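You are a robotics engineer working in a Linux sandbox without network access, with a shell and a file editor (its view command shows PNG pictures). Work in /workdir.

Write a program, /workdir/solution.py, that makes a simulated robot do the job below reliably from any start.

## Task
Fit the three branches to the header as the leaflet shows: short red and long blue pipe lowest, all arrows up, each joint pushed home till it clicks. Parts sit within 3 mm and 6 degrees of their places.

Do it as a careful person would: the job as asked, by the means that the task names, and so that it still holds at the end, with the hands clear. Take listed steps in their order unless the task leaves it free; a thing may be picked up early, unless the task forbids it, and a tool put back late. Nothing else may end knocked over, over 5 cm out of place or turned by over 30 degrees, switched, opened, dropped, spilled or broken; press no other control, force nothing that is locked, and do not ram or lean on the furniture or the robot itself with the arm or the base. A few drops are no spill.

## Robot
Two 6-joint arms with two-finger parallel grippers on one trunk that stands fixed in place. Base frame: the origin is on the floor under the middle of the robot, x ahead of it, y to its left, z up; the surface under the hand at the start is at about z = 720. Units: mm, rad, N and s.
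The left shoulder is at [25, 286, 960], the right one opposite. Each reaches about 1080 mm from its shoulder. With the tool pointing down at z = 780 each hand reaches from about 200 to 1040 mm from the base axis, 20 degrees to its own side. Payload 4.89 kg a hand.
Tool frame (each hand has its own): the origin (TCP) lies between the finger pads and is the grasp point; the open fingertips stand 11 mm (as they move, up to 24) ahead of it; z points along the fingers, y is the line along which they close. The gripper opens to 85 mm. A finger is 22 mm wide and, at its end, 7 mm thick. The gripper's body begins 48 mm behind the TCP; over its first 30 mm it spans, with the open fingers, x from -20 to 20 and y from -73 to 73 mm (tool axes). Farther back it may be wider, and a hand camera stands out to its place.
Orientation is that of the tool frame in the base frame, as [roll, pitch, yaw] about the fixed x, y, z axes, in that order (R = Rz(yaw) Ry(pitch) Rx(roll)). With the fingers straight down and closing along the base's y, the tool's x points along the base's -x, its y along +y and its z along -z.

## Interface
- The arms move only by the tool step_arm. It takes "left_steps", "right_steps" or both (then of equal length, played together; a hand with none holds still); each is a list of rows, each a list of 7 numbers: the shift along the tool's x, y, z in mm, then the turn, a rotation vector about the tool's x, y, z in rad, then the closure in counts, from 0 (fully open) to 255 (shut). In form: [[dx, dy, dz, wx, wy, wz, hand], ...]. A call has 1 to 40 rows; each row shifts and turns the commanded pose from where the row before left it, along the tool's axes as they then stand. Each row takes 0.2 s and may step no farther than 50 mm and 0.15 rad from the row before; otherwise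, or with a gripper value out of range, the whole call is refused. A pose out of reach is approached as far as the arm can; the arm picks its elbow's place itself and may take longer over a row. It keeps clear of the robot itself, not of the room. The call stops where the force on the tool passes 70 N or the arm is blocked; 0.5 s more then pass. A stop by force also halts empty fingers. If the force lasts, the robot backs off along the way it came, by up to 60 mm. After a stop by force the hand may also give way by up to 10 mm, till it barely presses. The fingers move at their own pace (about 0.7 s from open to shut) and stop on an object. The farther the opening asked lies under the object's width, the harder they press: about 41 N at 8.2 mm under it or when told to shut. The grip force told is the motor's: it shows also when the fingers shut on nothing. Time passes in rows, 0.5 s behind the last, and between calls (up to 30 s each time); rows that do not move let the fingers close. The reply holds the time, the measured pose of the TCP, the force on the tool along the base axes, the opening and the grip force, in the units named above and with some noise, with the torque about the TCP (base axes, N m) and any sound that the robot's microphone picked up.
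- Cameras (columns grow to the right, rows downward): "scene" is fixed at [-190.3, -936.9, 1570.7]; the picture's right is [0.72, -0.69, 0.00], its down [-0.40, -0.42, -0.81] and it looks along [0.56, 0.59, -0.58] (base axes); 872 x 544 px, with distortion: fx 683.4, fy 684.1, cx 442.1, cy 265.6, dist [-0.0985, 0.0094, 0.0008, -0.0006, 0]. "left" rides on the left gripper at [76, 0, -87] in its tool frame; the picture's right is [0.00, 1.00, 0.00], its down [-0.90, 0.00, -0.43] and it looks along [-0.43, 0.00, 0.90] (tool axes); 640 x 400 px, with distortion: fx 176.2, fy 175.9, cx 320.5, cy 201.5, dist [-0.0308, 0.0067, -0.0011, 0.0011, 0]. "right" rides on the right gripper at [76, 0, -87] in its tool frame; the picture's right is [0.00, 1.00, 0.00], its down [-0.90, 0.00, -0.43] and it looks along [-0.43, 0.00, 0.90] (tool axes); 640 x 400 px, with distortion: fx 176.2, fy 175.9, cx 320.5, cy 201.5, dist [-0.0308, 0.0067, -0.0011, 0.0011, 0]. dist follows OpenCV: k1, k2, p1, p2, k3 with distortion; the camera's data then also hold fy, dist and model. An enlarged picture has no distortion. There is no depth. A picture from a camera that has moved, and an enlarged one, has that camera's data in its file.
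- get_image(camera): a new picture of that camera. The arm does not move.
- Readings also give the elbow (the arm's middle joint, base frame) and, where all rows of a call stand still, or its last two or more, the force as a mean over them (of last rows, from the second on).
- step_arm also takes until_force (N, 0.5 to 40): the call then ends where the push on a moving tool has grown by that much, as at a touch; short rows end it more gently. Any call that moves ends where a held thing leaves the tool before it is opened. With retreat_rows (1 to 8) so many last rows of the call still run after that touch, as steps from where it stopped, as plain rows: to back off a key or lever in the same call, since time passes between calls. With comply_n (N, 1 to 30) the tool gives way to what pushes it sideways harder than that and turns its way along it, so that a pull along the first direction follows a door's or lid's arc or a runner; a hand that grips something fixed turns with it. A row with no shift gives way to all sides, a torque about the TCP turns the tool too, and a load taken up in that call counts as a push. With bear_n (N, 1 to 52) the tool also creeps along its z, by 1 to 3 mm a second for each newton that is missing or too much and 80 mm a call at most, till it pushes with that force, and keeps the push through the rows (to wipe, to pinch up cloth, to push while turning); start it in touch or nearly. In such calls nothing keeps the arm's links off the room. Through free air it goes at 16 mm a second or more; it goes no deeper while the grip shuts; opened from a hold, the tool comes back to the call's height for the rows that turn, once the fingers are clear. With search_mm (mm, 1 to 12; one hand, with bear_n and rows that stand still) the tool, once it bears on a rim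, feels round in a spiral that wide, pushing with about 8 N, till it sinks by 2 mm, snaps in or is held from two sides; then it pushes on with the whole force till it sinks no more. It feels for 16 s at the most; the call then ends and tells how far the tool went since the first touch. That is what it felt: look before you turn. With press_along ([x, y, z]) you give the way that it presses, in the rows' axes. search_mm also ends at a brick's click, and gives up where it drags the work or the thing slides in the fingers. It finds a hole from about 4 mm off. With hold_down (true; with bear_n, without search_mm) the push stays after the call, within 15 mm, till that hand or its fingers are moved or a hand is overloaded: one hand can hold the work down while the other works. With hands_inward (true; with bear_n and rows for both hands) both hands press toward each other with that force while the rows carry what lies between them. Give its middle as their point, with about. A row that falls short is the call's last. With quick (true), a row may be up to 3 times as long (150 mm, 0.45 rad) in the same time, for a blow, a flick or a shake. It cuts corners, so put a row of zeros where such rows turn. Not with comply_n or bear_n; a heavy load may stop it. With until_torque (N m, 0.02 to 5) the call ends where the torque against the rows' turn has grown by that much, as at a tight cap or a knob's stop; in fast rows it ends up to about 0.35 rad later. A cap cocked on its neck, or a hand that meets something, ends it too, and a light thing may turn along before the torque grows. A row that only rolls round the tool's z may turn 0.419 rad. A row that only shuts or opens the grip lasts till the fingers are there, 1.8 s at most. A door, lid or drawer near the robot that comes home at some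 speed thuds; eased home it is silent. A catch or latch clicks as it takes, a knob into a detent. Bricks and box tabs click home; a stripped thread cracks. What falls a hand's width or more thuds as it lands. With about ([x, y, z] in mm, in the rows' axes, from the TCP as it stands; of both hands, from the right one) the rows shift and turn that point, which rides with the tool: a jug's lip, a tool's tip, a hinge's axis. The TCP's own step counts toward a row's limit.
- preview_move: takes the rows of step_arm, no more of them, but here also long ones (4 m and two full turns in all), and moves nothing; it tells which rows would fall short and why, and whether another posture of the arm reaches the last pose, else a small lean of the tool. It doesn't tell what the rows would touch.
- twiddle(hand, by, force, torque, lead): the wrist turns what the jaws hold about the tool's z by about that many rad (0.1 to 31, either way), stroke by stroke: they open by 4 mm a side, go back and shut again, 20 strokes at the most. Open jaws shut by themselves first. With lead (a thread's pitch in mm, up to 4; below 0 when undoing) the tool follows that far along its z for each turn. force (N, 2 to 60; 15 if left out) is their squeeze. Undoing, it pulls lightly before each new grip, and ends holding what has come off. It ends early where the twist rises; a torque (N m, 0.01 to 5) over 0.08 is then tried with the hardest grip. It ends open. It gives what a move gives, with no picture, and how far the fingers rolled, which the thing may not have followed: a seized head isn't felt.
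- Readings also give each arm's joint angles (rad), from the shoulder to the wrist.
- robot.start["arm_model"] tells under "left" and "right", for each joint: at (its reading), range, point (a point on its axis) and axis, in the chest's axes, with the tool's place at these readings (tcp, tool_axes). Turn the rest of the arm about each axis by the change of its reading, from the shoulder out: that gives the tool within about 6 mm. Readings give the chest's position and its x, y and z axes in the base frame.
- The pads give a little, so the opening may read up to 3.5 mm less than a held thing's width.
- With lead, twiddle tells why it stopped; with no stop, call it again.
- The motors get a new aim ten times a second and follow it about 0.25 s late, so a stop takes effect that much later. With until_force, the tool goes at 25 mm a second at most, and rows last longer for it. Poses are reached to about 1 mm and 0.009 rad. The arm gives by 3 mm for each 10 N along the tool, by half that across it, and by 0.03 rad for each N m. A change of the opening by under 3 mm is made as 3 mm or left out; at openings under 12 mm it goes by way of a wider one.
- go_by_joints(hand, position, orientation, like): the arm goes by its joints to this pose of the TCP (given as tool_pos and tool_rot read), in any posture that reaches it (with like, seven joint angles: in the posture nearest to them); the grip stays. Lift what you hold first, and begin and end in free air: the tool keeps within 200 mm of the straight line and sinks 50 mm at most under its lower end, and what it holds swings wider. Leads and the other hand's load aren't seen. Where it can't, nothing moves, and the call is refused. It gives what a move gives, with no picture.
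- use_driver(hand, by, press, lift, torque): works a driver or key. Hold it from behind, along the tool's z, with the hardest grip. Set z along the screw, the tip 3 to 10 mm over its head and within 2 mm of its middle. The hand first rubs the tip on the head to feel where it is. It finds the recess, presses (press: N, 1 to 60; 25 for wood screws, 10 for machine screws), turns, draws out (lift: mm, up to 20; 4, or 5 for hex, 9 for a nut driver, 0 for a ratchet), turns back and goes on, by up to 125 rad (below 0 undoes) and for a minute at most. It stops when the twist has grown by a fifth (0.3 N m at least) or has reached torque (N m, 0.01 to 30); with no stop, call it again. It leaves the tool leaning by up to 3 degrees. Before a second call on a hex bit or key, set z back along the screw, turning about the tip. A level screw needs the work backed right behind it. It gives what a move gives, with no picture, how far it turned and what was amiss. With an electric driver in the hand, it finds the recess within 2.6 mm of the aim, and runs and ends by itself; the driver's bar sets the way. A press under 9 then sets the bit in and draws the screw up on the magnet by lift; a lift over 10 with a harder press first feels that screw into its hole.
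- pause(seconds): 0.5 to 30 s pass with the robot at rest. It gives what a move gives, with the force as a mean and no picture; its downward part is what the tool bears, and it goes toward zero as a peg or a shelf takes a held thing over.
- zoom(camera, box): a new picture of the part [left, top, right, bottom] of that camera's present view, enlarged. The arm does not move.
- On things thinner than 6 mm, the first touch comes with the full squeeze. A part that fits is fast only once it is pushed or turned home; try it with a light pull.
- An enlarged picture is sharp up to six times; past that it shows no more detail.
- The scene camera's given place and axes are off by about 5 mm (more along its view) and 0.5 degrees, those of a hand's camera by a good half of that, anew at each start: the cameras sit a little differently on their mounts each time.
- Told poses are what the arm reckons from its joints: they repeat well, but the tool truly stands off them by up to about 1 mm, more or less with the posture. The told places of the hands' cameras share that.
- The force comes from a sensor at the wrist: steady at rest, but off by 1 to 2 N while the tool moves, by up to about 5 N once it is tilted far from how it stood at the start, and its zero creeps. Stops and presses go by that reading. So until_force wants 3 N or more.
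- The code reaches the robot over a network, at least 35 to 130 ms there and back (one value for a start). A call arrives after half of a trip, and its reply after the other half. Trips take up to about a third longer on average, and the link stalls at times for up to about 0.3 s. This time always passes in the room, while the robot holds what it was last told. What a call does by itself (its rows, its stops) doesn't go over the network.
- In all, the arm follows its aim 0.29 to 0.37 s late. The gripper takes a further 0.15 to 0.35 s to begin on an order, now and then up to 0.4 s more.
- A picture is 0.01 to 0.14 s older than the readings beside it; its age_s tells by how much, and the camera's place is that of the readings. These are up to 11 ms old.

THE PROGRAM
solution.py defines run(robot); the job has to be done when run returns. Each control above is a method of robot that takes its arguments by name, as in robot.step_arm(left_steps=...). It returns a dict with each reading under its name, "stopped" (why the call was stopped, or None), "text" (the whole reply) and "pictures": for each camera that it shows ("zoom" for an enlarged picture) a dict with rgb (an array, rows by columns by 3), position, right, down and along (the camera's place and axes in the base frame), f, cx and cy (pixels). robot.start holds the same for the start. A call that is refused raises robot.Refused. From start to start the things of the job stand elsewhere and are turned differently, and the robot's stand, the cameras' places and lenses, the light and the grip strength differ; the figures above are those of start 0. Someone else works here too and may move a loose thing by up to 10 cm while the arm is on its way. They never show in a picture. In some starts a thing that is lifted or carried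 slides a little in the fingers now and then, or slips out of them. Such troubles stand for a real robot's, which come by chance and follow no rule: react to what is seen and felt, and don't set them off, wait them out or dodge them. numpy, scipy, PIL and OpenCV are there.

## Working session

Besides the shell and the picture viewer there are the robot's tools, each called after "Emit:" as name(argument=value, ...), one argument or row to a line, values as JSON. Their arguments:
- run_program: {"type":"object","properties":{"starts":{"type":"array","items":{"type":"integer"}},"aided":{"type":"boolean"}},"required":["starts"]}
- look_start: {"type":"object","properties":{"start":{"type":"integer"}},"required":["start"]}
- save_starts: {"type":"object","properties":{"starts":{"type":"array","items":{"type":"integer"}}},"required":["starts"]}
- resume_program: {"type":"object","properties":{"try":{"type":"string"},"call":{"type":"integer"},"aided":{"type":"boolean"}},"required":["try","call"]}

Start 0 reads:
time_s: 0.0
left_tool_pos: [643.3, 130.6, 1006.7]
left_tool_rot: [-3.141, 0.001, 3.14]
left_force: [0.0, 0.0, 0.0]
left_wrist_torque: [0.0, 0.0, 0.0]
left_gripper_width: 85.2
left_grasp_force: 0.1
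left_joint angles: [0.253, 0.384, 0.0, 1.459, 1.843, 1.573, 0.251]
left_elbow: [213.0, 373.1, 1354.1]
right_tool_pos: [566.8, -417.3, 1063.4]
right_tool_rot: [3.14, -0.002, -3.141]
right_force: [0.0, 0.0, 0.0]
right_wrist_torque: [0.0, 0.0, 0.0]
right_gripper_width: 85.2
right_grasp_force: 0.1
right_joint angles: [-0.262, 0.012, 0.0, 1.761, 1.773, 1.571, -0.262]
right_elbow: [66.9, -415.0, 1385.0]
chest position: [-0.0, -0.0, 960.1]
chest axes: [[1.0, 0.0, 0.0], [0.0, 1.0, 0.0], [0.0, 0.0, 1.0]]
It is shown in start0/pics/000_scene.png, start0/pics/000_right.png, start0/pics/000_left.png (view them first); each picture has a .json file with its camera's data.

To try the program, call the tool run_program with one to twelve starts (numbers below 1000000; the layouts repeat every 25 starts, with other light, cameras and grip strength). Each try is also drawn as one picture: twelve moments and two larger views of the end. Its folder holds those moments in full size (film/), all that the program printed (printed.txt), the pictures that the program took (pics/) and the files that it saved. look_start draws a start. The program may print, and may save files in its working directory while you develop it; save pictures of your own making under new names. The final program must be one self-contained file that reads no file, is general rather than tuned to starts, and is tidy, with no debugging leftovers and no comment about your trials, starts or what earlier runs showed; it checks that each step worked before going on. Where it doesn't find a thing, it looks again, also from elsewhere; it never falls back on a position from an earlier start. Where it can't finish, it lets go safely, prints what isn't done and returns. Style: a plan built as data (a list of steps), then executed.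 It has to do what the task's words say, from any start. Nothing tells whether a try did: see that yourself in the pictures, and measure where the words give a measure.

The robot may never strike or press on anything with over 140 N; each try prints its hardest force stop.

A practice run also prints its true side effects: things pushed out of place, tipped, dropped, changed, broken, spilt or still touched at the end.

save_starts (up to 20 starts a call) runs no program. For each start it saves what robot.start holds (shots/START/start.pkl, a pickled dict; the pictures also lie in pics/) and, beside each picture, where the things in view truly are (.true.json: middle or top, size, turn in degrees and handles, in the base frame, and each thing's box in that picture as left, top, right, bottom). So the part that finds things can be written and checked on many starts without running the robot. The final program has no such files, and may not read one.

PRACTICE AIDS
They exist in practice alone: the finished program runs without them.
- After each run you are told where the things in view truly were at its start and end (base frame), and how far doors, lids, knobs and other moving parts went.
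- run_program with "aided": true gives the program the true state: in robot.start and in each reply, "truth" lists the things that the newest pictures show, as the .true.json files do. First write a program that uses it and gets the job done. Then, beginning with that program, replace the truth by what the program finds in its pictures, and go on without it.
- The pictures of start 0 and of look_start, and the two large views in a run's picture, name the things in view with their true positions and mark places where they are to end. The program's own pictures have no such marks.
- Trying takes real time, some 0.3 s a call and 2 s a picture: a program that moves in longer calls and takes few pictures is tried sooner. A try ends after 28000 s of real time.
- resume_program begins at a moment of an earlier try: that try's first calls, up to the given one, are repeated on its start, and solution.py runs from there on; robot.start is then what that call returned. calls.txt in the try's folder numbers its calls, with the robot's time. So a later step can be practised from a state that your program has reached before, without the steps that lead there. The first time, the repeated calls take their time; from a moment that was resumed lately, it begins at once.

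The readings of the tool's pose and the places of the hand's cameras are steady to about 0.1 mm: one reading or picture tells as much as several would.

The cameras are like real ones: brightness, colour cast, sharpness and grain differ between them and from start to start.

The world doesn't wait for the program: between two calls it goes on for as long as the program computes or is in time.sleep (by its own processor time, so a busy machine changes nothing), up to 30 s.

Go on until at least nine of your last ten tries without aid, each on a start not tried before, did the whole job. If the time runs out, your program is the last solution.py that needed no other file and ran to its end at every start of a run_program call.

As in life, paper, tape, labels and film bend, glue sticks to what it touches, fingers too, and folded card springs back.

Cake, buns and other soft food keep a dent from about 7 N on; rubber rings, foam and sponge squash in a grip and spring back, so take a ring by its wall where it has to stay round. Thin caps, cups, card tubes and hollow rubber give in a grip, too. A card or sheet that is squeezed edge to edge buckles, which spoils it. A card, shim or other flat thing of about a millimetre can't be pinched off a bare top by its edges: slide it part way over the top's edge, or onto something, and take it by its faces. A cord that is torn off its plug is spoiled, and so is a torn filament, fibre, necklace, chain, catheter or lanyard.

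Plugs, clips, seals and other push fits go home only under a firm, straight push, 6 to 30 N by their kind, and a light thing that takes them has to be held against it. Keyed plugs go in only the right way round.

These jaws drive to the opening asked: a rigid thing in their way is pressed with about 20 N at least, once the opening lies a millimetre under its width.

```bash
cd /workdir; ls -laR . | head -50; cat start0/pics/*.json; nproc; free -g; python3 -c "import cv2, scipy, numpy; print(cv2.__version__, scipy.__version__, numpy.__version__)"; pip list 2>/dev/null
```

```text
.:
total 16
drwxr-xr-x  4 agent agent 4096 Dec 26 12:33 .
drwxr-xr-x 22 root  root  4096 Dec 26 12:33 ..
drwxr-xr-x  2 agent agent 4096 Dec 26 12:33 pics
drwxr-xr-x  3 agent agent 4096 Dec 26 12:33 start0

./pics:
total 8
drwxr-xr-x 2 agent agent 4096 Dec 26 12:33 .
drwxr-xr-x 4 agent agent 4096 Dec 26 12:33 ..

./start0:
total 12
drwxr-xr-x 3 agent agent 4096 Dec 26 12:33 .
drwxr-xr-x 4 agent agent 4096 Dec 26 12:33 ..
drwxr-xr-x 2 agent agent 4096 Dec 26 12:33 pics

./start0/pics:
total 1488
drwxr-xr-x 2 agent agent   4096 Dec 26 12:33 .
drwxr-xr-x 3 agent agent   4096 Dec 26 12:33 ..
-rw-r--r-- 1 agent agent    274 Jan  1  1970 000_left.json
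-rw-r--r-- 1 agent agent 339083 Jan  1  1970 000_left.png
-rw-r--r-- 1 agent agent    275 Jan  1  1970 000_right.json
-rw-r--r-- 1 agent agent 401220 Jan  1  1970 000_right.png
-rw-r--r-- 1 agent agent    276 Jan  1  1970 000_scene.json
-rw-r--r-- 1 agent agent 759636 Jan  1  1970 000_scene.png
{"position": [566.8, 130.5, 1093.8], "right": [0.0017, 1.0, -0.0004], "down": [0.9025, -0.0014, 0.4307], "along": [0.4307, -0.0011, -0.9025], "f": 176.2, "cx": 320.5, "cy": 201.5, "fy": 175.9, "dist": [-0.0308, 0.0067, -0.0011, 0.0011, 0], "model": "radial", "age_s": 0.055}{"position": [491.0, -417.7, 1150.6], "right": [0.0007, 1.0, -0.0004], "down": [0.9037, -0.0005, 0.4282], "along": [0.4282, -0.0007, -0.9037], "f": 176.2, "cx": 320.5, "cy": 201.5, "fy": 175.9, "dist": [-0.0308, 0.0067, -0.0011, 0.0011, 0], "model": "radial", "age_s": 0.043}{"position": [-190.3, -936.9, 1570.7], "right": [0.7208, -0.6931, 0.0], "down": [-0.4016, -0.4177, -0.815], "along": [0.5649, 0.5875, -0.5795], "f": 683.4, "cx": 442.1, "cy": 265.6, "fy": 684.1, "dist": [-0.0985, 0.0094, 0.0008, -0.0006, 0], "model": "radial", "age_s": 0.055}2
               total        used        free      shared  buff/cache   available
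Mem:               3           0           3           0           0           3
Swap:              0           0           0
4.12.0 1.16.1 2.3.5
```

View /workdir/start0/pics/000_scene.png

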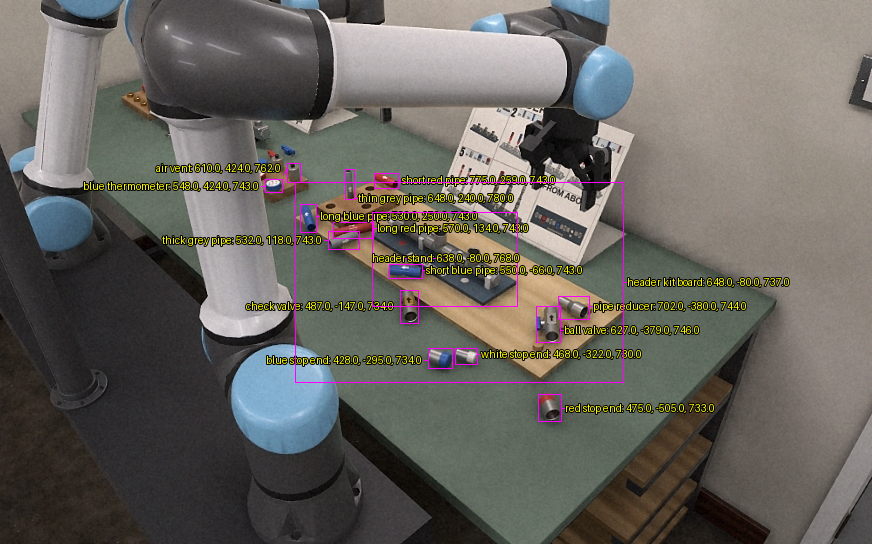

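View /workdir/start0/pics/000_left.png

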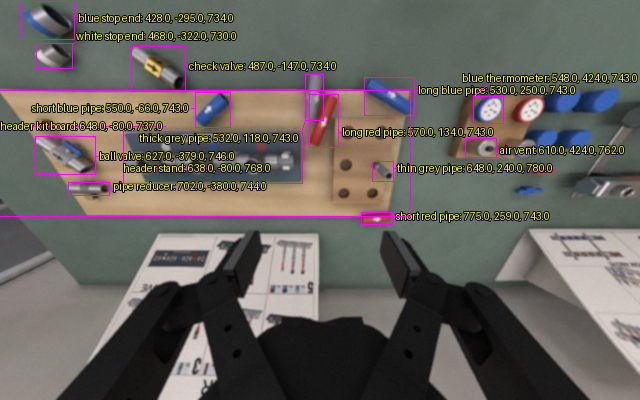

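View /workdir/start0/pics/000_right.png

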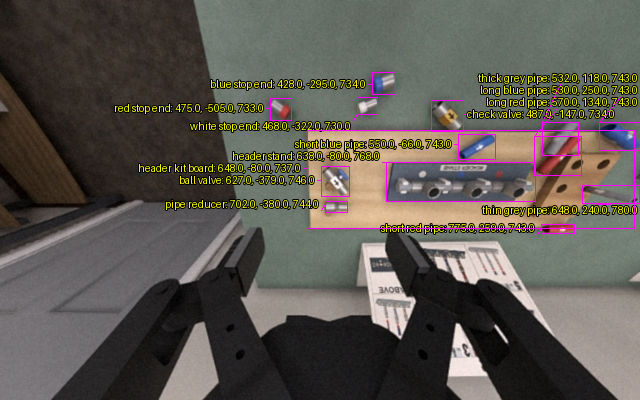

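Emit:
save_starts(
  starts=[0,1,2,3,4,5,6,7,8,9,10,11],
)

```text
shots/0: start.pkl, pics/000_scene.true.json, pics/000_right.true.json, pics/000_left.true.json
shots/1: start.pkl, pics/000_scene.true.json, pics/000_right.true.json, pics/000_left.true.json
shots/2: start.pkl, pics/000_scene.true.json, pics/000_right.true.json, pics/000_left.true.json
shots/3: start.pkl, pics/000_scene.true.json, pics/000_right.true.json, pics/000_left.true.json
shots/4: start.pkl, pics/000_scene.true.json, pics/000_right.true.json, pics/000_left.true.json
shots/5: start.pkl, pics/000_scene.true.json, pics/000_right.true.json, pics/000_left.true.json
shots/6: start.pkl, pics/000_scene.true.json, pics/000_right.true.json, pics/000_left.true.json
shots/7: start.pkl, pics/000_scene.true.json, pics/000_right.true.json, pics/000_left.true.json
shots/8: start.pkl, pics/000_scene.true.json, pics/000_right.true.json, pics/000_left.true.json
shots/9: start.pkl, pics/000_scene.true.json, pics/000_right.true.json, pics/000_left.true.json
shots/10: start.pkl, pics/000_scene.true.json, pics/000_right.true.json, pics/000_left.true.json
shots/11: start.pkl, pics/000_scene.true.json, pics/000_right.true.json, pics/000_left.true.json
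```

```bash
cd /workdir; ls -R shots | head -40; cat shots/0/pics/*scene.true.json
```

```text
shots:
0
1
10
11
2
3
4
5
6
7
8
9

shots/0:
pics
start.pkl

shots/0/pics:
000_left.json
000_left.png
000_left.true.json
000_right.json
000_right.png
000_right.true.json
000_scene.json
000_scene.png
000_scene.true.json

shots/1:
pics
start.pkl

shots/1/pics:
000_left.json
000_left.png
000_left.true.json
000_right.json
000_right.png
000_right.true.json
{"time_s": 0.0, "things": [{"name": "short red pipe", "centre": [775.0, 259.0, 743.0], "size": [22.0, 22.0, 66.0], "yaw": 6.0, "tilt": 90, "foot_top_z": [730.0, 756.0], "box": [374, 173, 398, 188]}, {"name": "check valve", "centre": [487.0, -147.0, 734.0], "size": [28.0, 32.0, 68.0], "yaw": 144.0, "tilt": 90, "foot_top_z": [713.0, 755.0], "box": [400, 290, 418, 323]}, {"name": "long red pipe", "centre": [570.0, 134.0, 743.0], "size": [22.0, 22.0, 88.0], "yaw": -113.0, "tilt": 90, "foot_top_z": [730.0, 756.0], "box": [333, 222, 373, 238]}, {"name": "red stop end", "centre": [475.0, -505.0, 733.0], "size": [27.0, 27.0, 36.0], "yaw": -33.0, "tilt": 90, "foot_top_z": [714.0, 752.0], "box": [538, 394, 561, 421]}, {"name": "long blue pipe", "centre": [530.0, 250.0, 743.0], "size": [22.0, 22.0, 88.0], "yaw": -26.0, "tilt": 90, "foot_top_z": [730.0, 756.0], "box": [300, 204, 316, 232]}, {"name": "ball valve", "centre": [627.0, -379.0, 746.0], "size": [28.0, 45.0, 74.0], "yaw": 130.0, "tilt": 90, "foot_top_z": [730.0, 762.0], "box": [536, 306, 560, 342]}, {"name": "short blue pipe", "centre": [550.0, -66.0, 743.0], "size": [22.0, 22.0, 66.0], "yaw": 36.0, "tilt": 90, "foot_top_z": [729.0, 757.0], "box": [389, 264, 422, 278]}, {"name": "blue stop end", "centre": [428.0, -295.0, 734.0], "size": [27.0, 27.0, 36.0], "yaw": 19.0, "tilt": 90, "foot_top_z":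 [716.0, 751.0], "box": [428, 348, 452, 368]}, {"name": "thick grey pipe", "centre": [532.0, 118.0, 743.0], "size": [22.0, 22.0, 66.0], "yaw": 81.0, "tilt": 90, "foot_top_z": [730.0, 756.0], "box": [328, 231, 359, 249]}, {"name": "pipe reducer", "centre": [702.0, -380.0, 744.0], "size": [27.0, 27.0, 57.0], "yaw": 23.0, "tilt": 96, "foot_top_z": [726.0, 763.0], "box": [558, 296, 589, 319]}, {"name": "thin grey pipe", "centre": [648.0, 240.0, 780.0], "size": [15.0, 15.0, 88.0], "yaw": -90.0, "tilt": 0, "foot_top_z": [736.0, 824.0], "box": [345, 169, 354, 199]}, {"name": "white stop end", "centre": [468.0, -322.0, 730.0], "size": [20.0, 20.0, 36.0], "yaw": -158.0, "tilt": 90, "foot_top_z": [719.0, 741.0], "box": [455, 348, 477, 364]}, {"name": "header kit board", "centre": [648.0, -80.0, 737.0], "size": [740.0, 260.0, 34.0], "yaw": -90.0, "tilt": 0, "foot_top_z": [720.0, 754.0], "box": [295, 182, 623, 382]}, {"name": "header stand", "centre": [638.0, -80.0, 768.0], "size": [340.0, 100.0, 72.0], "yaw": -90.0, "tilt": 0, "foot_top_z": [732.0, 804.0], "box": [372, 212, 517, 306]}, {"name": "air vent", "centre": [610.0, 424.0, 762.0], "size": [29.0, 29.0, 57.0], "yaw": -90.0, "tilt": 0, "foot_top_z": [734.0, 791.0], "box": [287, 163, 300, 182]}, {"name": "blue thermometer", "centre": [548.0, 424.0, 743.0], "size": [40.0, 40.0, 34.0], "yaw": -90.0, "tilt": 0, "foot_top_z": [726.0, 760.0], "box": [265, 179, 282, 192]}]}
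```

```bash
cd /workdir; cat > solution.py <<'E'
import numpy as np
def run(robot):
    print(robot.start.keys())
    print(robot.start['text'])
    print(robot.start['arm_model'])
    print([m for m in dir(robot) if not m.startswith('_')])
    r = robot.step_arm(right_steps=[[0,-30,0,0,0,0,0]]*8)
    print(r)
    robot.get_image(camera='scene')
    robot.zoom(camera='scene', box=[440,80,660,280])
    robot.zoom(camera='scene', box=[360,190,540,320])
    robot.zoom(camera='left', box=[90,220,330,400])
    robot.zoom(camera='left', box=[120,100,420,220])
E
python3 - <<'E'
import pickle
s=pickle.load(open('shots/0/start.pkl','rb'))
for k,v in s.items():
    if k!='pictures': print(k,v)
print({c:{k:(v if k!='rgb' else v.shape) for k,v in p.items()} for c,p in s['pictures'].items()})
E
```

```text
stopped None
text time_s: 0.0
left_tool_pos: [643.3, 130.6, 1006.7]
left_tool_rot: [-3.141, 0.001, 3.14]
left_force: [0.0, 0.0, 0.0]
left_wrist_torque: [0.0, 0.0, 0.0]
left_gripper_width: 85.2
left_grasp_force: 0.1
left_joint angles: [0.253, 0.384, 0.0, 1.459, 1.843, 1.573, 0.251]
left_elbow: [213.0, 373.1, 1354.1]
right_tool_pos: [566.8, -417.3, 1063.4]
right_tool_rot: [3.14, -0.002, -3.141]
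right_force: [0.0, 0.0, 0.0]
right_wrist_torque: [0.0, 0.0, 0.0]
right_gripper_width: 85.2
right_grasp_force: 0.1
right_joint angles: [-0.262, 0.012, 0.0, 1.761, 1.773, 1.571, -0.262]
right_elbow: [66.9, -415.0, 1385.0]
chest position: [-0.0, -0.0, 960.1]
chest axes: [[1.0, 0.0, 0.0], [0.0, 1.0, 0.0], [0.0, 0.0, 1.0]]
time_s 0.0
left_tool_pos [643.3, 130.6, 1006.7]
left_tool_rot [-3.141, 0.001, 3.14]
left_force [0.0, 0.0, 0.0]
left_wrist_torque [0.0, 0.0, 0.0]
left_gripper_width 85.2
left_grasp_force 0.1
left_joint angles [0.253, 0.384, 0.0, 1.459, 1.843, 1.573, 0.251]
left_elbow [213.0, 373.1, 1354.1]
right_tool_pos [566.8, -417.3, 1063.4]
right_tool_rot [3.14, -0.002, -3.141]
right_force [0.0, 0.0, 0.0]
right_wrist_torque [0.0, 0.0, 0.0]
right_gripper_width 85.2
right_grasp_force 0.1
right_joint angles [-0.262, 0.012, 0.0, 1.761, 1.773, 1.571, -0.262]
right_elbow [66.9, -415.0, 1385.0]
chest position [-0.0, -0.0, 960.1]
chest axes [[1.0, 0.0, 0.0], [0.0, 1.0, 0.0], [0.0, 0.0, 1.0]]
arm_model {'left': {'at': [0.2536, 0.38467, 0.0, 1.4584, 1.84394, 1.57184, 0.25203], 'range': [[-2.96706, 2.96706], [-1.65806, 1.95477], [0.0, 0.0], [0.03491, 2.86234], [-1.15192, 4.76475], [-2.96706, 2.96706], [-3.05433, 3.05433]], 'point': [[60.0, 420.0, 0.0], [25.4, 286.4, 0.0], [25.4, 286.4, 0.0], [212.6, 373.2, 393.9], [578.1, 278.5, 288.5], [546.3, 155.5, 288.5], [643.2, 130.5, 188.6]], 'axis': [[0.0, 0.0, -1.0], [0.2509, 0.968, 0.0], [0.0, 0.0, 0.0], [0.2509, 0.968, 0.0], [-0.2509, -0.968, 0.0], [0.968, -0.2509, 0.0009], [-0.0011, -0.0008, 1.0]], 'slides': [False, False, False, False, False, False, False], 'tcp': [643.3, 130.6, 46.6], 'tool_axes': [[-1.0, 0.0017, -0.0011], [0.0017, 1.0, 0.0008], [0.0011, 0.0008, -1.0]]}, 'right': {'at': [-0.26197, 0.01274, 0.0, 1.76156, 1.77256, 1.57027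, -0.26145], 'range': [[-2.96706, 2.96706], [-1.65806, 1.95477], [0.0, 0.0], [0.03491, 2.86234], [-1.15192, 4.76475], [-2.96706, 2.96706], [-3.05433, 3.05433]], 'point': [[60.0, -420.0, 0.0], [95.7, -286.7, 0.0], [95.7, -286.7, 0.0], [67.1, -414.7, 425.0], [437.9, -514.1, 345.7], [470.8, -391.4, 345.7], [567.2, -417.2, 245.5]], 'axis': [[0.0, 0.0, 1.0], [0.259, 0.9659, 0.0], [0.0, 0.0, 0.0], [0.259, 0.9659, 0.0], [-0.259, -0.9659, 0.0], [-0.9659, 0.259, 0.0018], [-0.0016, 0.001, -1.0]], 'slides': [False, False, False, False, False, False, False], 'tcp': [567.0, -417.1, 103.5], 'tool_axes': [[-1.0, 0.0005, 0.0016], [0.0005, 1.0, 0.001], [-0.0016, 0.001, -1.0]]}}
{'scene': {'position': array([-190.3, -936.9, 1570.7]), 'right': array([ 0.7208, -0.6931,  0.    ]), 'down': array([-0.4016, -0.4177, -0.815 ]), 'along': array([ 0.5649,  0.5875, -0.5795]), 'f': 683.4, 'cx': 442.1, 'cy': 265.6, 'fy': 684.1, 'dist': array([-0.0985,  0.0094,  0.0008, -0.0006,  0.    ]), 'model': 'radial', 'age_s': 0.055, 'rgb': (544, 872, 3)}, 'right': {'position': array([ 491. , -417.7, 1150.6]), 'right': array([ 7.e-04,  1.e+00, -4.e-04]), 'down': array([ 9.037e-01, -5.000e-04,  4.282e-01]), 'along': array([ 4.282e-01, -7.000e-04, -9.037e-01]), 'f': 176.2, 'cx': 320.5, 'cy': 201.5, 'fy': 175.9, 'dist': array([-0.0308,  0.0067, -0.0011,  0.0011,  0.    ]), 'model': 'radial', 'age_s': 0.043, 'rgb': (400, 640, 3)}, 'left': {'position': array([ 566.8,  130.5, 1093.8]), 'right': array([ 1.7e-03,  1.0e+00, -4.0e-04]), 'down': array([ 0.9025, -0.0014,  0.4307]), 'along': array([ 0.4307, -0.0011, -0.9025]), 'f': 176.2, 'cx': 320.5, 'cy': 201.5, 'fy': 175.9, 'dist': array([-0.0308,  0.0067, -0.0011,  0.0011,  0.    ]), 'model': 'radial', 'age_s': 0.055, 'rgb': (400, 640, 3)}}
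```

Emit:
run_program(
  starts=[0],
  aided=true,
)

```text
start 0: the program ran to its end; ended at 3 s after 6 calls; force stops 0; side effects: none; picture: runs/002_start0/film.png
truly, at the start (base frame, mm): short red pipe middle [775.0, 259.0, 743.0], turned 6.0 degrees; check valve middle [487.0, -147.0, 734.0], turned 144.0 degrees; long red pipe middle [570.0, 134.0, 743.0], turned -113.0 degrees; red stop end middle [475.0, -505.0, 733.0], turned -33.0 degrees; long blue pipe middle [530.0, 250.0, 743.0], turned -26.0 degrees; ball valve middle [627.0, -379.0, 746.0], turned 130.0 degrees; short blue pipe middle [550.0, -66.0, 743.0], turned 36.0 degrees; blue stop end middle [428.0, -295.0, 734.0], turned 19.0 degrees; thick grey pipe middle [532.0, 118.0, 743.0], turned 81.0 degrees; pipe reducer middle [702.0, -380.0, 744.0], turned 23.0 degrees; thin grey pipe middle [648.0, 240.0, 780.0], turned -90.0 degrees; white stop end middle [468.0, -322.0, 730.0], turned -158.0 degrees; header kit board middle [648.0, -80.0, 737.0], turned -90.0 degrees; header stand middle [638.0, -80.0, 768.0], turned -90.0 degrees; air vent middle [610.0, 424.0, 762.0], turned -90.0 degrees; blue thermometer middle [548.0, 424.0, 743.0], turned -90.0 degrees
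truly, at the end (base frame, mm): short red pipe middle [775.0, 259.0, 743.0], turned 6.0 degrees; check valve middle [487.0, -147.0, 734.0], turned 144.0 degrees; long red pipe middle [570.0, 134.0, 743.0], turned -113.0 degrees; red stop end middle [475.0, -505.0, 733.0], turned -33.0 degrees; long blue pipe middle [530.0, 250.0, 743.0], turned -26.0 degrees; ball valve middle [627.0, -379.0, 746.0], turned 130.0 degrees; short blue pipe middle [550.0, -66.0, 743.0], turned 36.0 degrees; blue stop end middle [428.0, -295.0, 734.0], turned 19.0 degrees; thick grey pipe middle [532.0, 118.0, 743.0], turned 81.0 degrees; pipe reducer middle [702.0, -380.0, 744.0], turned 23.0 degrees; thin grey pipe middle [648.0, 240.0, 780.0], turned -90.0 degrees; white stop end middle [468.0, -322.0, 730.0], turned -158.0 degrees; header kit board middle [648.0, -80.0, 737.0], turned -90.0 degrees; header stand middle [638.0, -80.0, 768.0], turned -90.0 degrees; air vent middle [610.0, 424.0, 762.0], turned -90.0 degrees; blue thermometer middle [548.0, 424.0, 743.0], turned -90.0 degrees
allow a turn about the tool's z of": [3.665, -2.269], 'chest position': [-0.0, -0.0, 960.1], 'chest axes': [[1.0, 0.0, 0.0], [0.0, 1.0, -0.0001], [0.0, 0.0001, 1.0]], 'truth': [{'name': 'short red pipe', 'centre': [775.0, 259.0, 743.0], 'size': [22.0, 22.0, 66.0], 'yaw': 6.0, 'tilt': 90, 'foot_top_z': [730.0, 756.0]}, {'name': 'check valve', 'centre': [487.0, -147.0, 734.0], 'size': [28.0, 32.0, 68.0], 'yaw': 144.0, 'tilt': 90, 'foot_top_z': [713.0, 755.0]}, {'name': 'long red pipe', 'centre': [570.0, 134.0, 743.0], 'size': [22.0, 22.0, 88.0], 'yaw': -113.0, 'tilt': 90, 'foot_top_z': [730.0, 756.0]}, {'name': 'red stop end', 'centre': [475.0, -505.0, 733.0], 'size': [27.0, 27.0, 36.0], 'yaw': -33.0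, 'tilt': 90, 'foot_top_z': [714.0, 752.0]}, {'name': 'long blue pipe', 'centre': [530.0, 250.0, 743.0], 'size': [22.0, 22.0, 88.0], 'yaw': -26.0, 'tilt': 90, 'foot_top_z': [730.0, 756.0]}, {'name': 'ball valve', 'centre': [627.0, -379.0, 746.0], 'size': [28.0, 45.0, 74.0], 'yaw': 130.0, 'tilt': 90, 'foot_top_z': [730.0, 762.0]}, {'name': 'short blue pipe', 'centre': [550.0, -66.0, 743.0], 'size': [22.0, 22.0, 66.0], 'yaw': 36.0, 'tilt': 90, 'foot_top_z': [729.0, 757.0]}, {'name': 'blue stop end', 'centre': [428.0, -295.0, 734.0], 'size': [27.0, 27.0, 36.0], 'yaw': 19.0, 'tilt': 90, 'foot_top_z': [716.0, 751.0]}, {'name': 'thick grey pipe', 'centre': [532.0, 118.0, 743.0], 'size': [22.0, 22.0, 66.0], 'yaw': 81.0, 'tilt': 90, 'foot_top_z': [730.0, 756.0]}, {'name': 'pipe reducer', 'centre': [702.0, -380.0, 744.0], 'size': [27.0, 27.0, 57.0], 'yaw': 23.0, 'tilt': 96, 'foot_top_z': [726.0, 763.0]}, {'name': 'thin grey pipe', 'centre': [648.0, 240.0, 780.0], 'size': [15.0, 15.0, 88.0], 'yaw': -90.0, 'tilt': 0, 'foot_top_z': [736.0, 824.0]}, {'name': 'white stop end', 'centre': [468.0, -322.0, 730.0], 'size': [20.0, 20.0, 36.0], 'yaw': -158.0, 'tilt': 90, 'foot_top_z': [719.0, 741.0]}, {'name': 'header kit board', 'centre': [648.0, -80.0, 737.0], 'size': [740.0, 260.0, 34.0], 'yaw': -90.0, 'tilt': 0, 'foot_top_z': [720.0, 754.0]}, {'name': 'header stand', 'centre': [638.0, -80.0, 768.0], 'size': [340.0, 100.0, 72.0], 'yaw': -90.0, 'tilt': 0, 'foot_top_z': [732.0, 804.0]}, {'name': 'air vent', 'centre': [610.0, 424.0, 762.0], 'size': [29.0, 29.0, 57.0], 'yaw': -90.0, 'tilt': 0, 'foot_top_z': [734.0, 791.0]}, {'name': 'blue thermometer', 'centre': [548.0, 424.0, 743.0], 'size': [40.0, 40.0, 34.0], 'yaw': -90.0, 'tilt': 0, 'foot_top_z': [726.0, 760.0]}], 'pictures': {}}
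```

```bash
cd /workdir; ls -R runs; cut -c1-2500 runs/002_start0/printed.txt | tail -5; cat runs/002_start0/calls.txt; cat runs/002_start0/pics/*zoom*.json | cut -c1-1500
```

```text
runs:
002_start0

runs/002_start0:
calls.txt
film
film.png
pics
printed.txt
solution.py

runs/002_start0/film:
00_0s.png
01_0s.png
02_0s.png
03_2s.png
04_2s.png
05_2s.png
06_2s.png
07_2s.png
08_2s.png
09_3s.png
10_3s.png
11_3s.png

runs/002_start0/pics:
000_left.json
000_left.png
000_right.json
000_right.png
000_scene.json
000_scene.png
002_scene.json
002_scene.png
003_zoom.json
003_zoom.png
004_zoom.json
004_zoom.png
005_zoom.json
005_zoom.png
006_zoom.json
006_zoom.png
chest position: [-0.0, -0.0, 960.1]
chest axes: [[1.0, 0.0, 0.0], [0.0, 1.0, 0.0], [0.0, 0.0, 1.0]]
{'left': {'at': [0.2536, 0.38467, 0.0, 1.4584, 1.84394, 1.57184, 0.25203], 'range': [[-2.96706, 2.96706], [-1.65806, 1.95477], [0.0, 0.0], [0.03491, 2.86234], [-1.15192, 4.76475], [-2.96706, 2.96706], [-3.05433, 3.05433]], 'point': [[60.0, 420.0, 0.0], [25.4, 286.4, 0.0], [25.4, 286.4, 0.0], [212.6, 373.2, 393.9], [578.1, 278.5, 288.5], [546.3, 155.5, 288.5], [643.2, 130.5, 188.6]], 'axis': [[0.0, 0.0, -1.0], [0.2509, 0.968, 0.0], [0.0, 0.0, 0.0], [0.2509, 0.968, 0.0], [-0.2509, -0.968, 0.0], [0.968, -0.2509, 0.0009], [-0.0011, -0.0008, 1.0]], 'slides': [False, False, False, False, False, False, False], 'tcp': [643.3, 130.6, 46.6], 'tool_axes': [[-1.0, 0.0017, -0.0011], [0.0017, 1.0, 0.0008], [0.0011, 0.0008, -1.0]]}, 'right': {'at': [-0.26197, 0.01274, 0.0, 1.76156, 1.77256, 1.57027, -0.26145], 'range': [[-2.96706, 2.96706], [-1.65806, 1.95477], [0.0, 0.0], [0.03491, 2.86234], [-1.15192, 4.76475], [-2.96706, 2.96706], [-3.05433, 3.05433]], 'point': [[60.0, -420.0, 0.0], [95.7, -286.7, 0.0], [95.7, -286.7, 0.0], [67.1, -414.7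, 425.0], [437.9, -514.1, 345.7], [470.8, -391.4, 345.7], [567.2, -417.2, 245.5]], 'axis': [[0.0, 0.0, 1.0], [0.259, 0.9659, 0.0], [0.0, 0.0, 0.0], [0.259, 0.9659, 0.0], [-0.259, -0.9659, 0.0], [-0.9659, 0.259, 0.0018], [-0.0016, 0.001, -1.0]], 'slides': [False, False, False, False, False, False, False], 'tcp': [567.0, -417.1, 103.5], 'tool_axes': [[-1.0, 0.0005, 0.0016], [0.0005, 1.0, 0.001], [-0.0016, 0.001, -1.0]]}}
['Refused', 'start']
{'stopped': None, 'text': "time_s: 2.3\nleft_tool_pos: [643.4, 130.7, 1006.7]\nleft_tool_rot: [-3.141, 0.001, 3.14]\nleft_force: [-0.1, 0.2, 0.0]\nleft_wrist_torque: [-0.02, 0.01, 0.01]\nleft_gripper_width: 85.2\nleft_grasp_force: 0.1\nleft_joint angles: [0.253, 0.384, 0.0, 1.459, 1.845, 1.573, 0.251]\nleft_elbow: [213.0, 373.1, 1354.1]\nright_tool_pos: [566.6, -657.2, 1063.5]\nright_tool_rot: [3.138, -0.002, -3.141]\nright_force: [-0.2, -0.3, 0.6]\nright_wrist_torque: [0.01, -0.03, -0.02]\nright_gripper_width: 85.2\nright_grasp_force: 0.1\nright_joint angles: [-0.681, 0.14, 0.0, 1.625, 1.761, 1.569, -0.681]\nright_elbow: [110.2, -452.1, 1381.2]\nright joints allow a turn about the tool's z of: [3.665, -2.269]\nchest position: [-0.0, -0.0, 960.1]\nchest axes: [[1.0, 0.0, 0.0], [0.0, 1.0, -0.0001], [0.0, 0.0001, 1.0]]", 'time_s': 2.3, 'left_tool_pos': [643.4, 130.7, 1006.7], 'left_tool_rot': [-3.141, 0.001, 3.14], 'left_force': [-0.1, 0.2, 0.0], 'left_wrist_torque': [-0.02, 0.01, 0.01], 'left_gripper_width': 85.2, 'left_grasp_force': 0.1, 'left_joint angles': [0.253, 0.384, 0.0, 1.459, 1.845, 1.573, 0.251], 'left_elbow': [213.0, 373.1, 1354.1], 'right_tool_pos': [566.6, -657.2, 1063.5], 'right_tool_rot': [3.138, -0.002, -3.141], 'right_force': [-0.2, -0.3, 0.6], 'right_wrist_torque': [0.01, -0.03, -0.02], 'right_gripper_width': 85.2, 'right_grasp_force':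 0.1, 'right_joint angles': [-0.681, 0.14, 0.0, 1.625, 1.761, 1.569, -0.681], 'right_elbow': [110.2, -452.1, 1381.2], "right joints allow a turn about the tool's z of": [3.665, -2.269], 'chest position': [-0.0, -0.0, 960.1], 'chest axes': [[1.0, 0.0, 0.0], [0.0, 1.0, -0.0001], [0.0, 0.0001, 1.0]], 'truth': [{'name': 'short red pipe', 'centre': [775.0, 259.0, 743.0], 'size': [22.0, 22.0, 66.0], 'yaw': 6.0, 'tilt': 90, 'foot_top_z': [730.0, 756.0]}, {'name': 'check valve', 'centre': [487.0, -147.0, 734.0], 'size': [28.0, 32.0, 68.0], 'yaw': 144.0, 'tilt': 90, 'foot_top_z': [713.0, 755.0]}, {'name': 'long red pipe', 'centre': [570.0, 134.0, 743.0], 'size': [22.0, 22.0, 88.0], 'yaw': -113.0, 'tilt': 90, 'foot_top_z': [730.0, 756.0]}, {'name': 'red stop end', 'centre': [475.0, -505.0, 733.0], 'size': [27.0, 27.0, 36.0], 'yaw': -33.0, 'tilt': 90, 'foot_top_z': [714.0, 752.0]}, {'name': 'long blue pipe', 'centre': [530.0, 250.0, 743.0], 'size': [22.0, 22.0, 88.0], 'yaw': -26.0, 'tilt': 90, 'foot_top_z': [730.0, 756.0]}, {'name': 'ball valve', 'centre': [627.0, -379.0, 746.0], 'size': [28.0, 45.0, 74.0], 'yaw': 130.
1 2.3 s step_arm
2 2.4 s get_image
3 2.5 s zoom
4 2.5 s zoom
5 2.6 s zoom
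6 2.7 s zoom
{"position": [-190.3, -936.9, 1570.7], "right": [0.7208, -0.6931, 0.0], "down": [-0.4016, -0.4177, -0.815], "along": [0.5649, 0.5875, -0.5795], "f": 1830.2, "cx": 141.3, "cy": 506.1, "age_s": 0.058}{"position": [-190.3, -936.9, 1570.7], "right": [0.7208, -0.6931, 0.0], "down": [-0.4016, -0.4177, -0.815], "along": [0.5649, 0.5875, -0.5795], "f": 2856.9, "cx": 402.7, "cy": 317.0, "age_s": 0.072}{"position": [566.8, 130.4, 1093.8], "right": [0.0017, 1.0, -0.0004], "down": [0.9025, -0.0014, 0.4307], "along": [0.4307, -0.0011, -0.9025], "f": 370.8, "cx": 563.1, "cy": -39.1, "age_s": 0.052}{"position": [566.8, 130.3, 1093.8], "right": [0.0018, 1.0, -0.0003], "down": [0.9025, -0.0015, 0.4307], "along": [0.4307, -0.0011, -0.9025], "f": 365.0, "cx": 430.9, "cy": 286.9, "age_s": 0.033}
```

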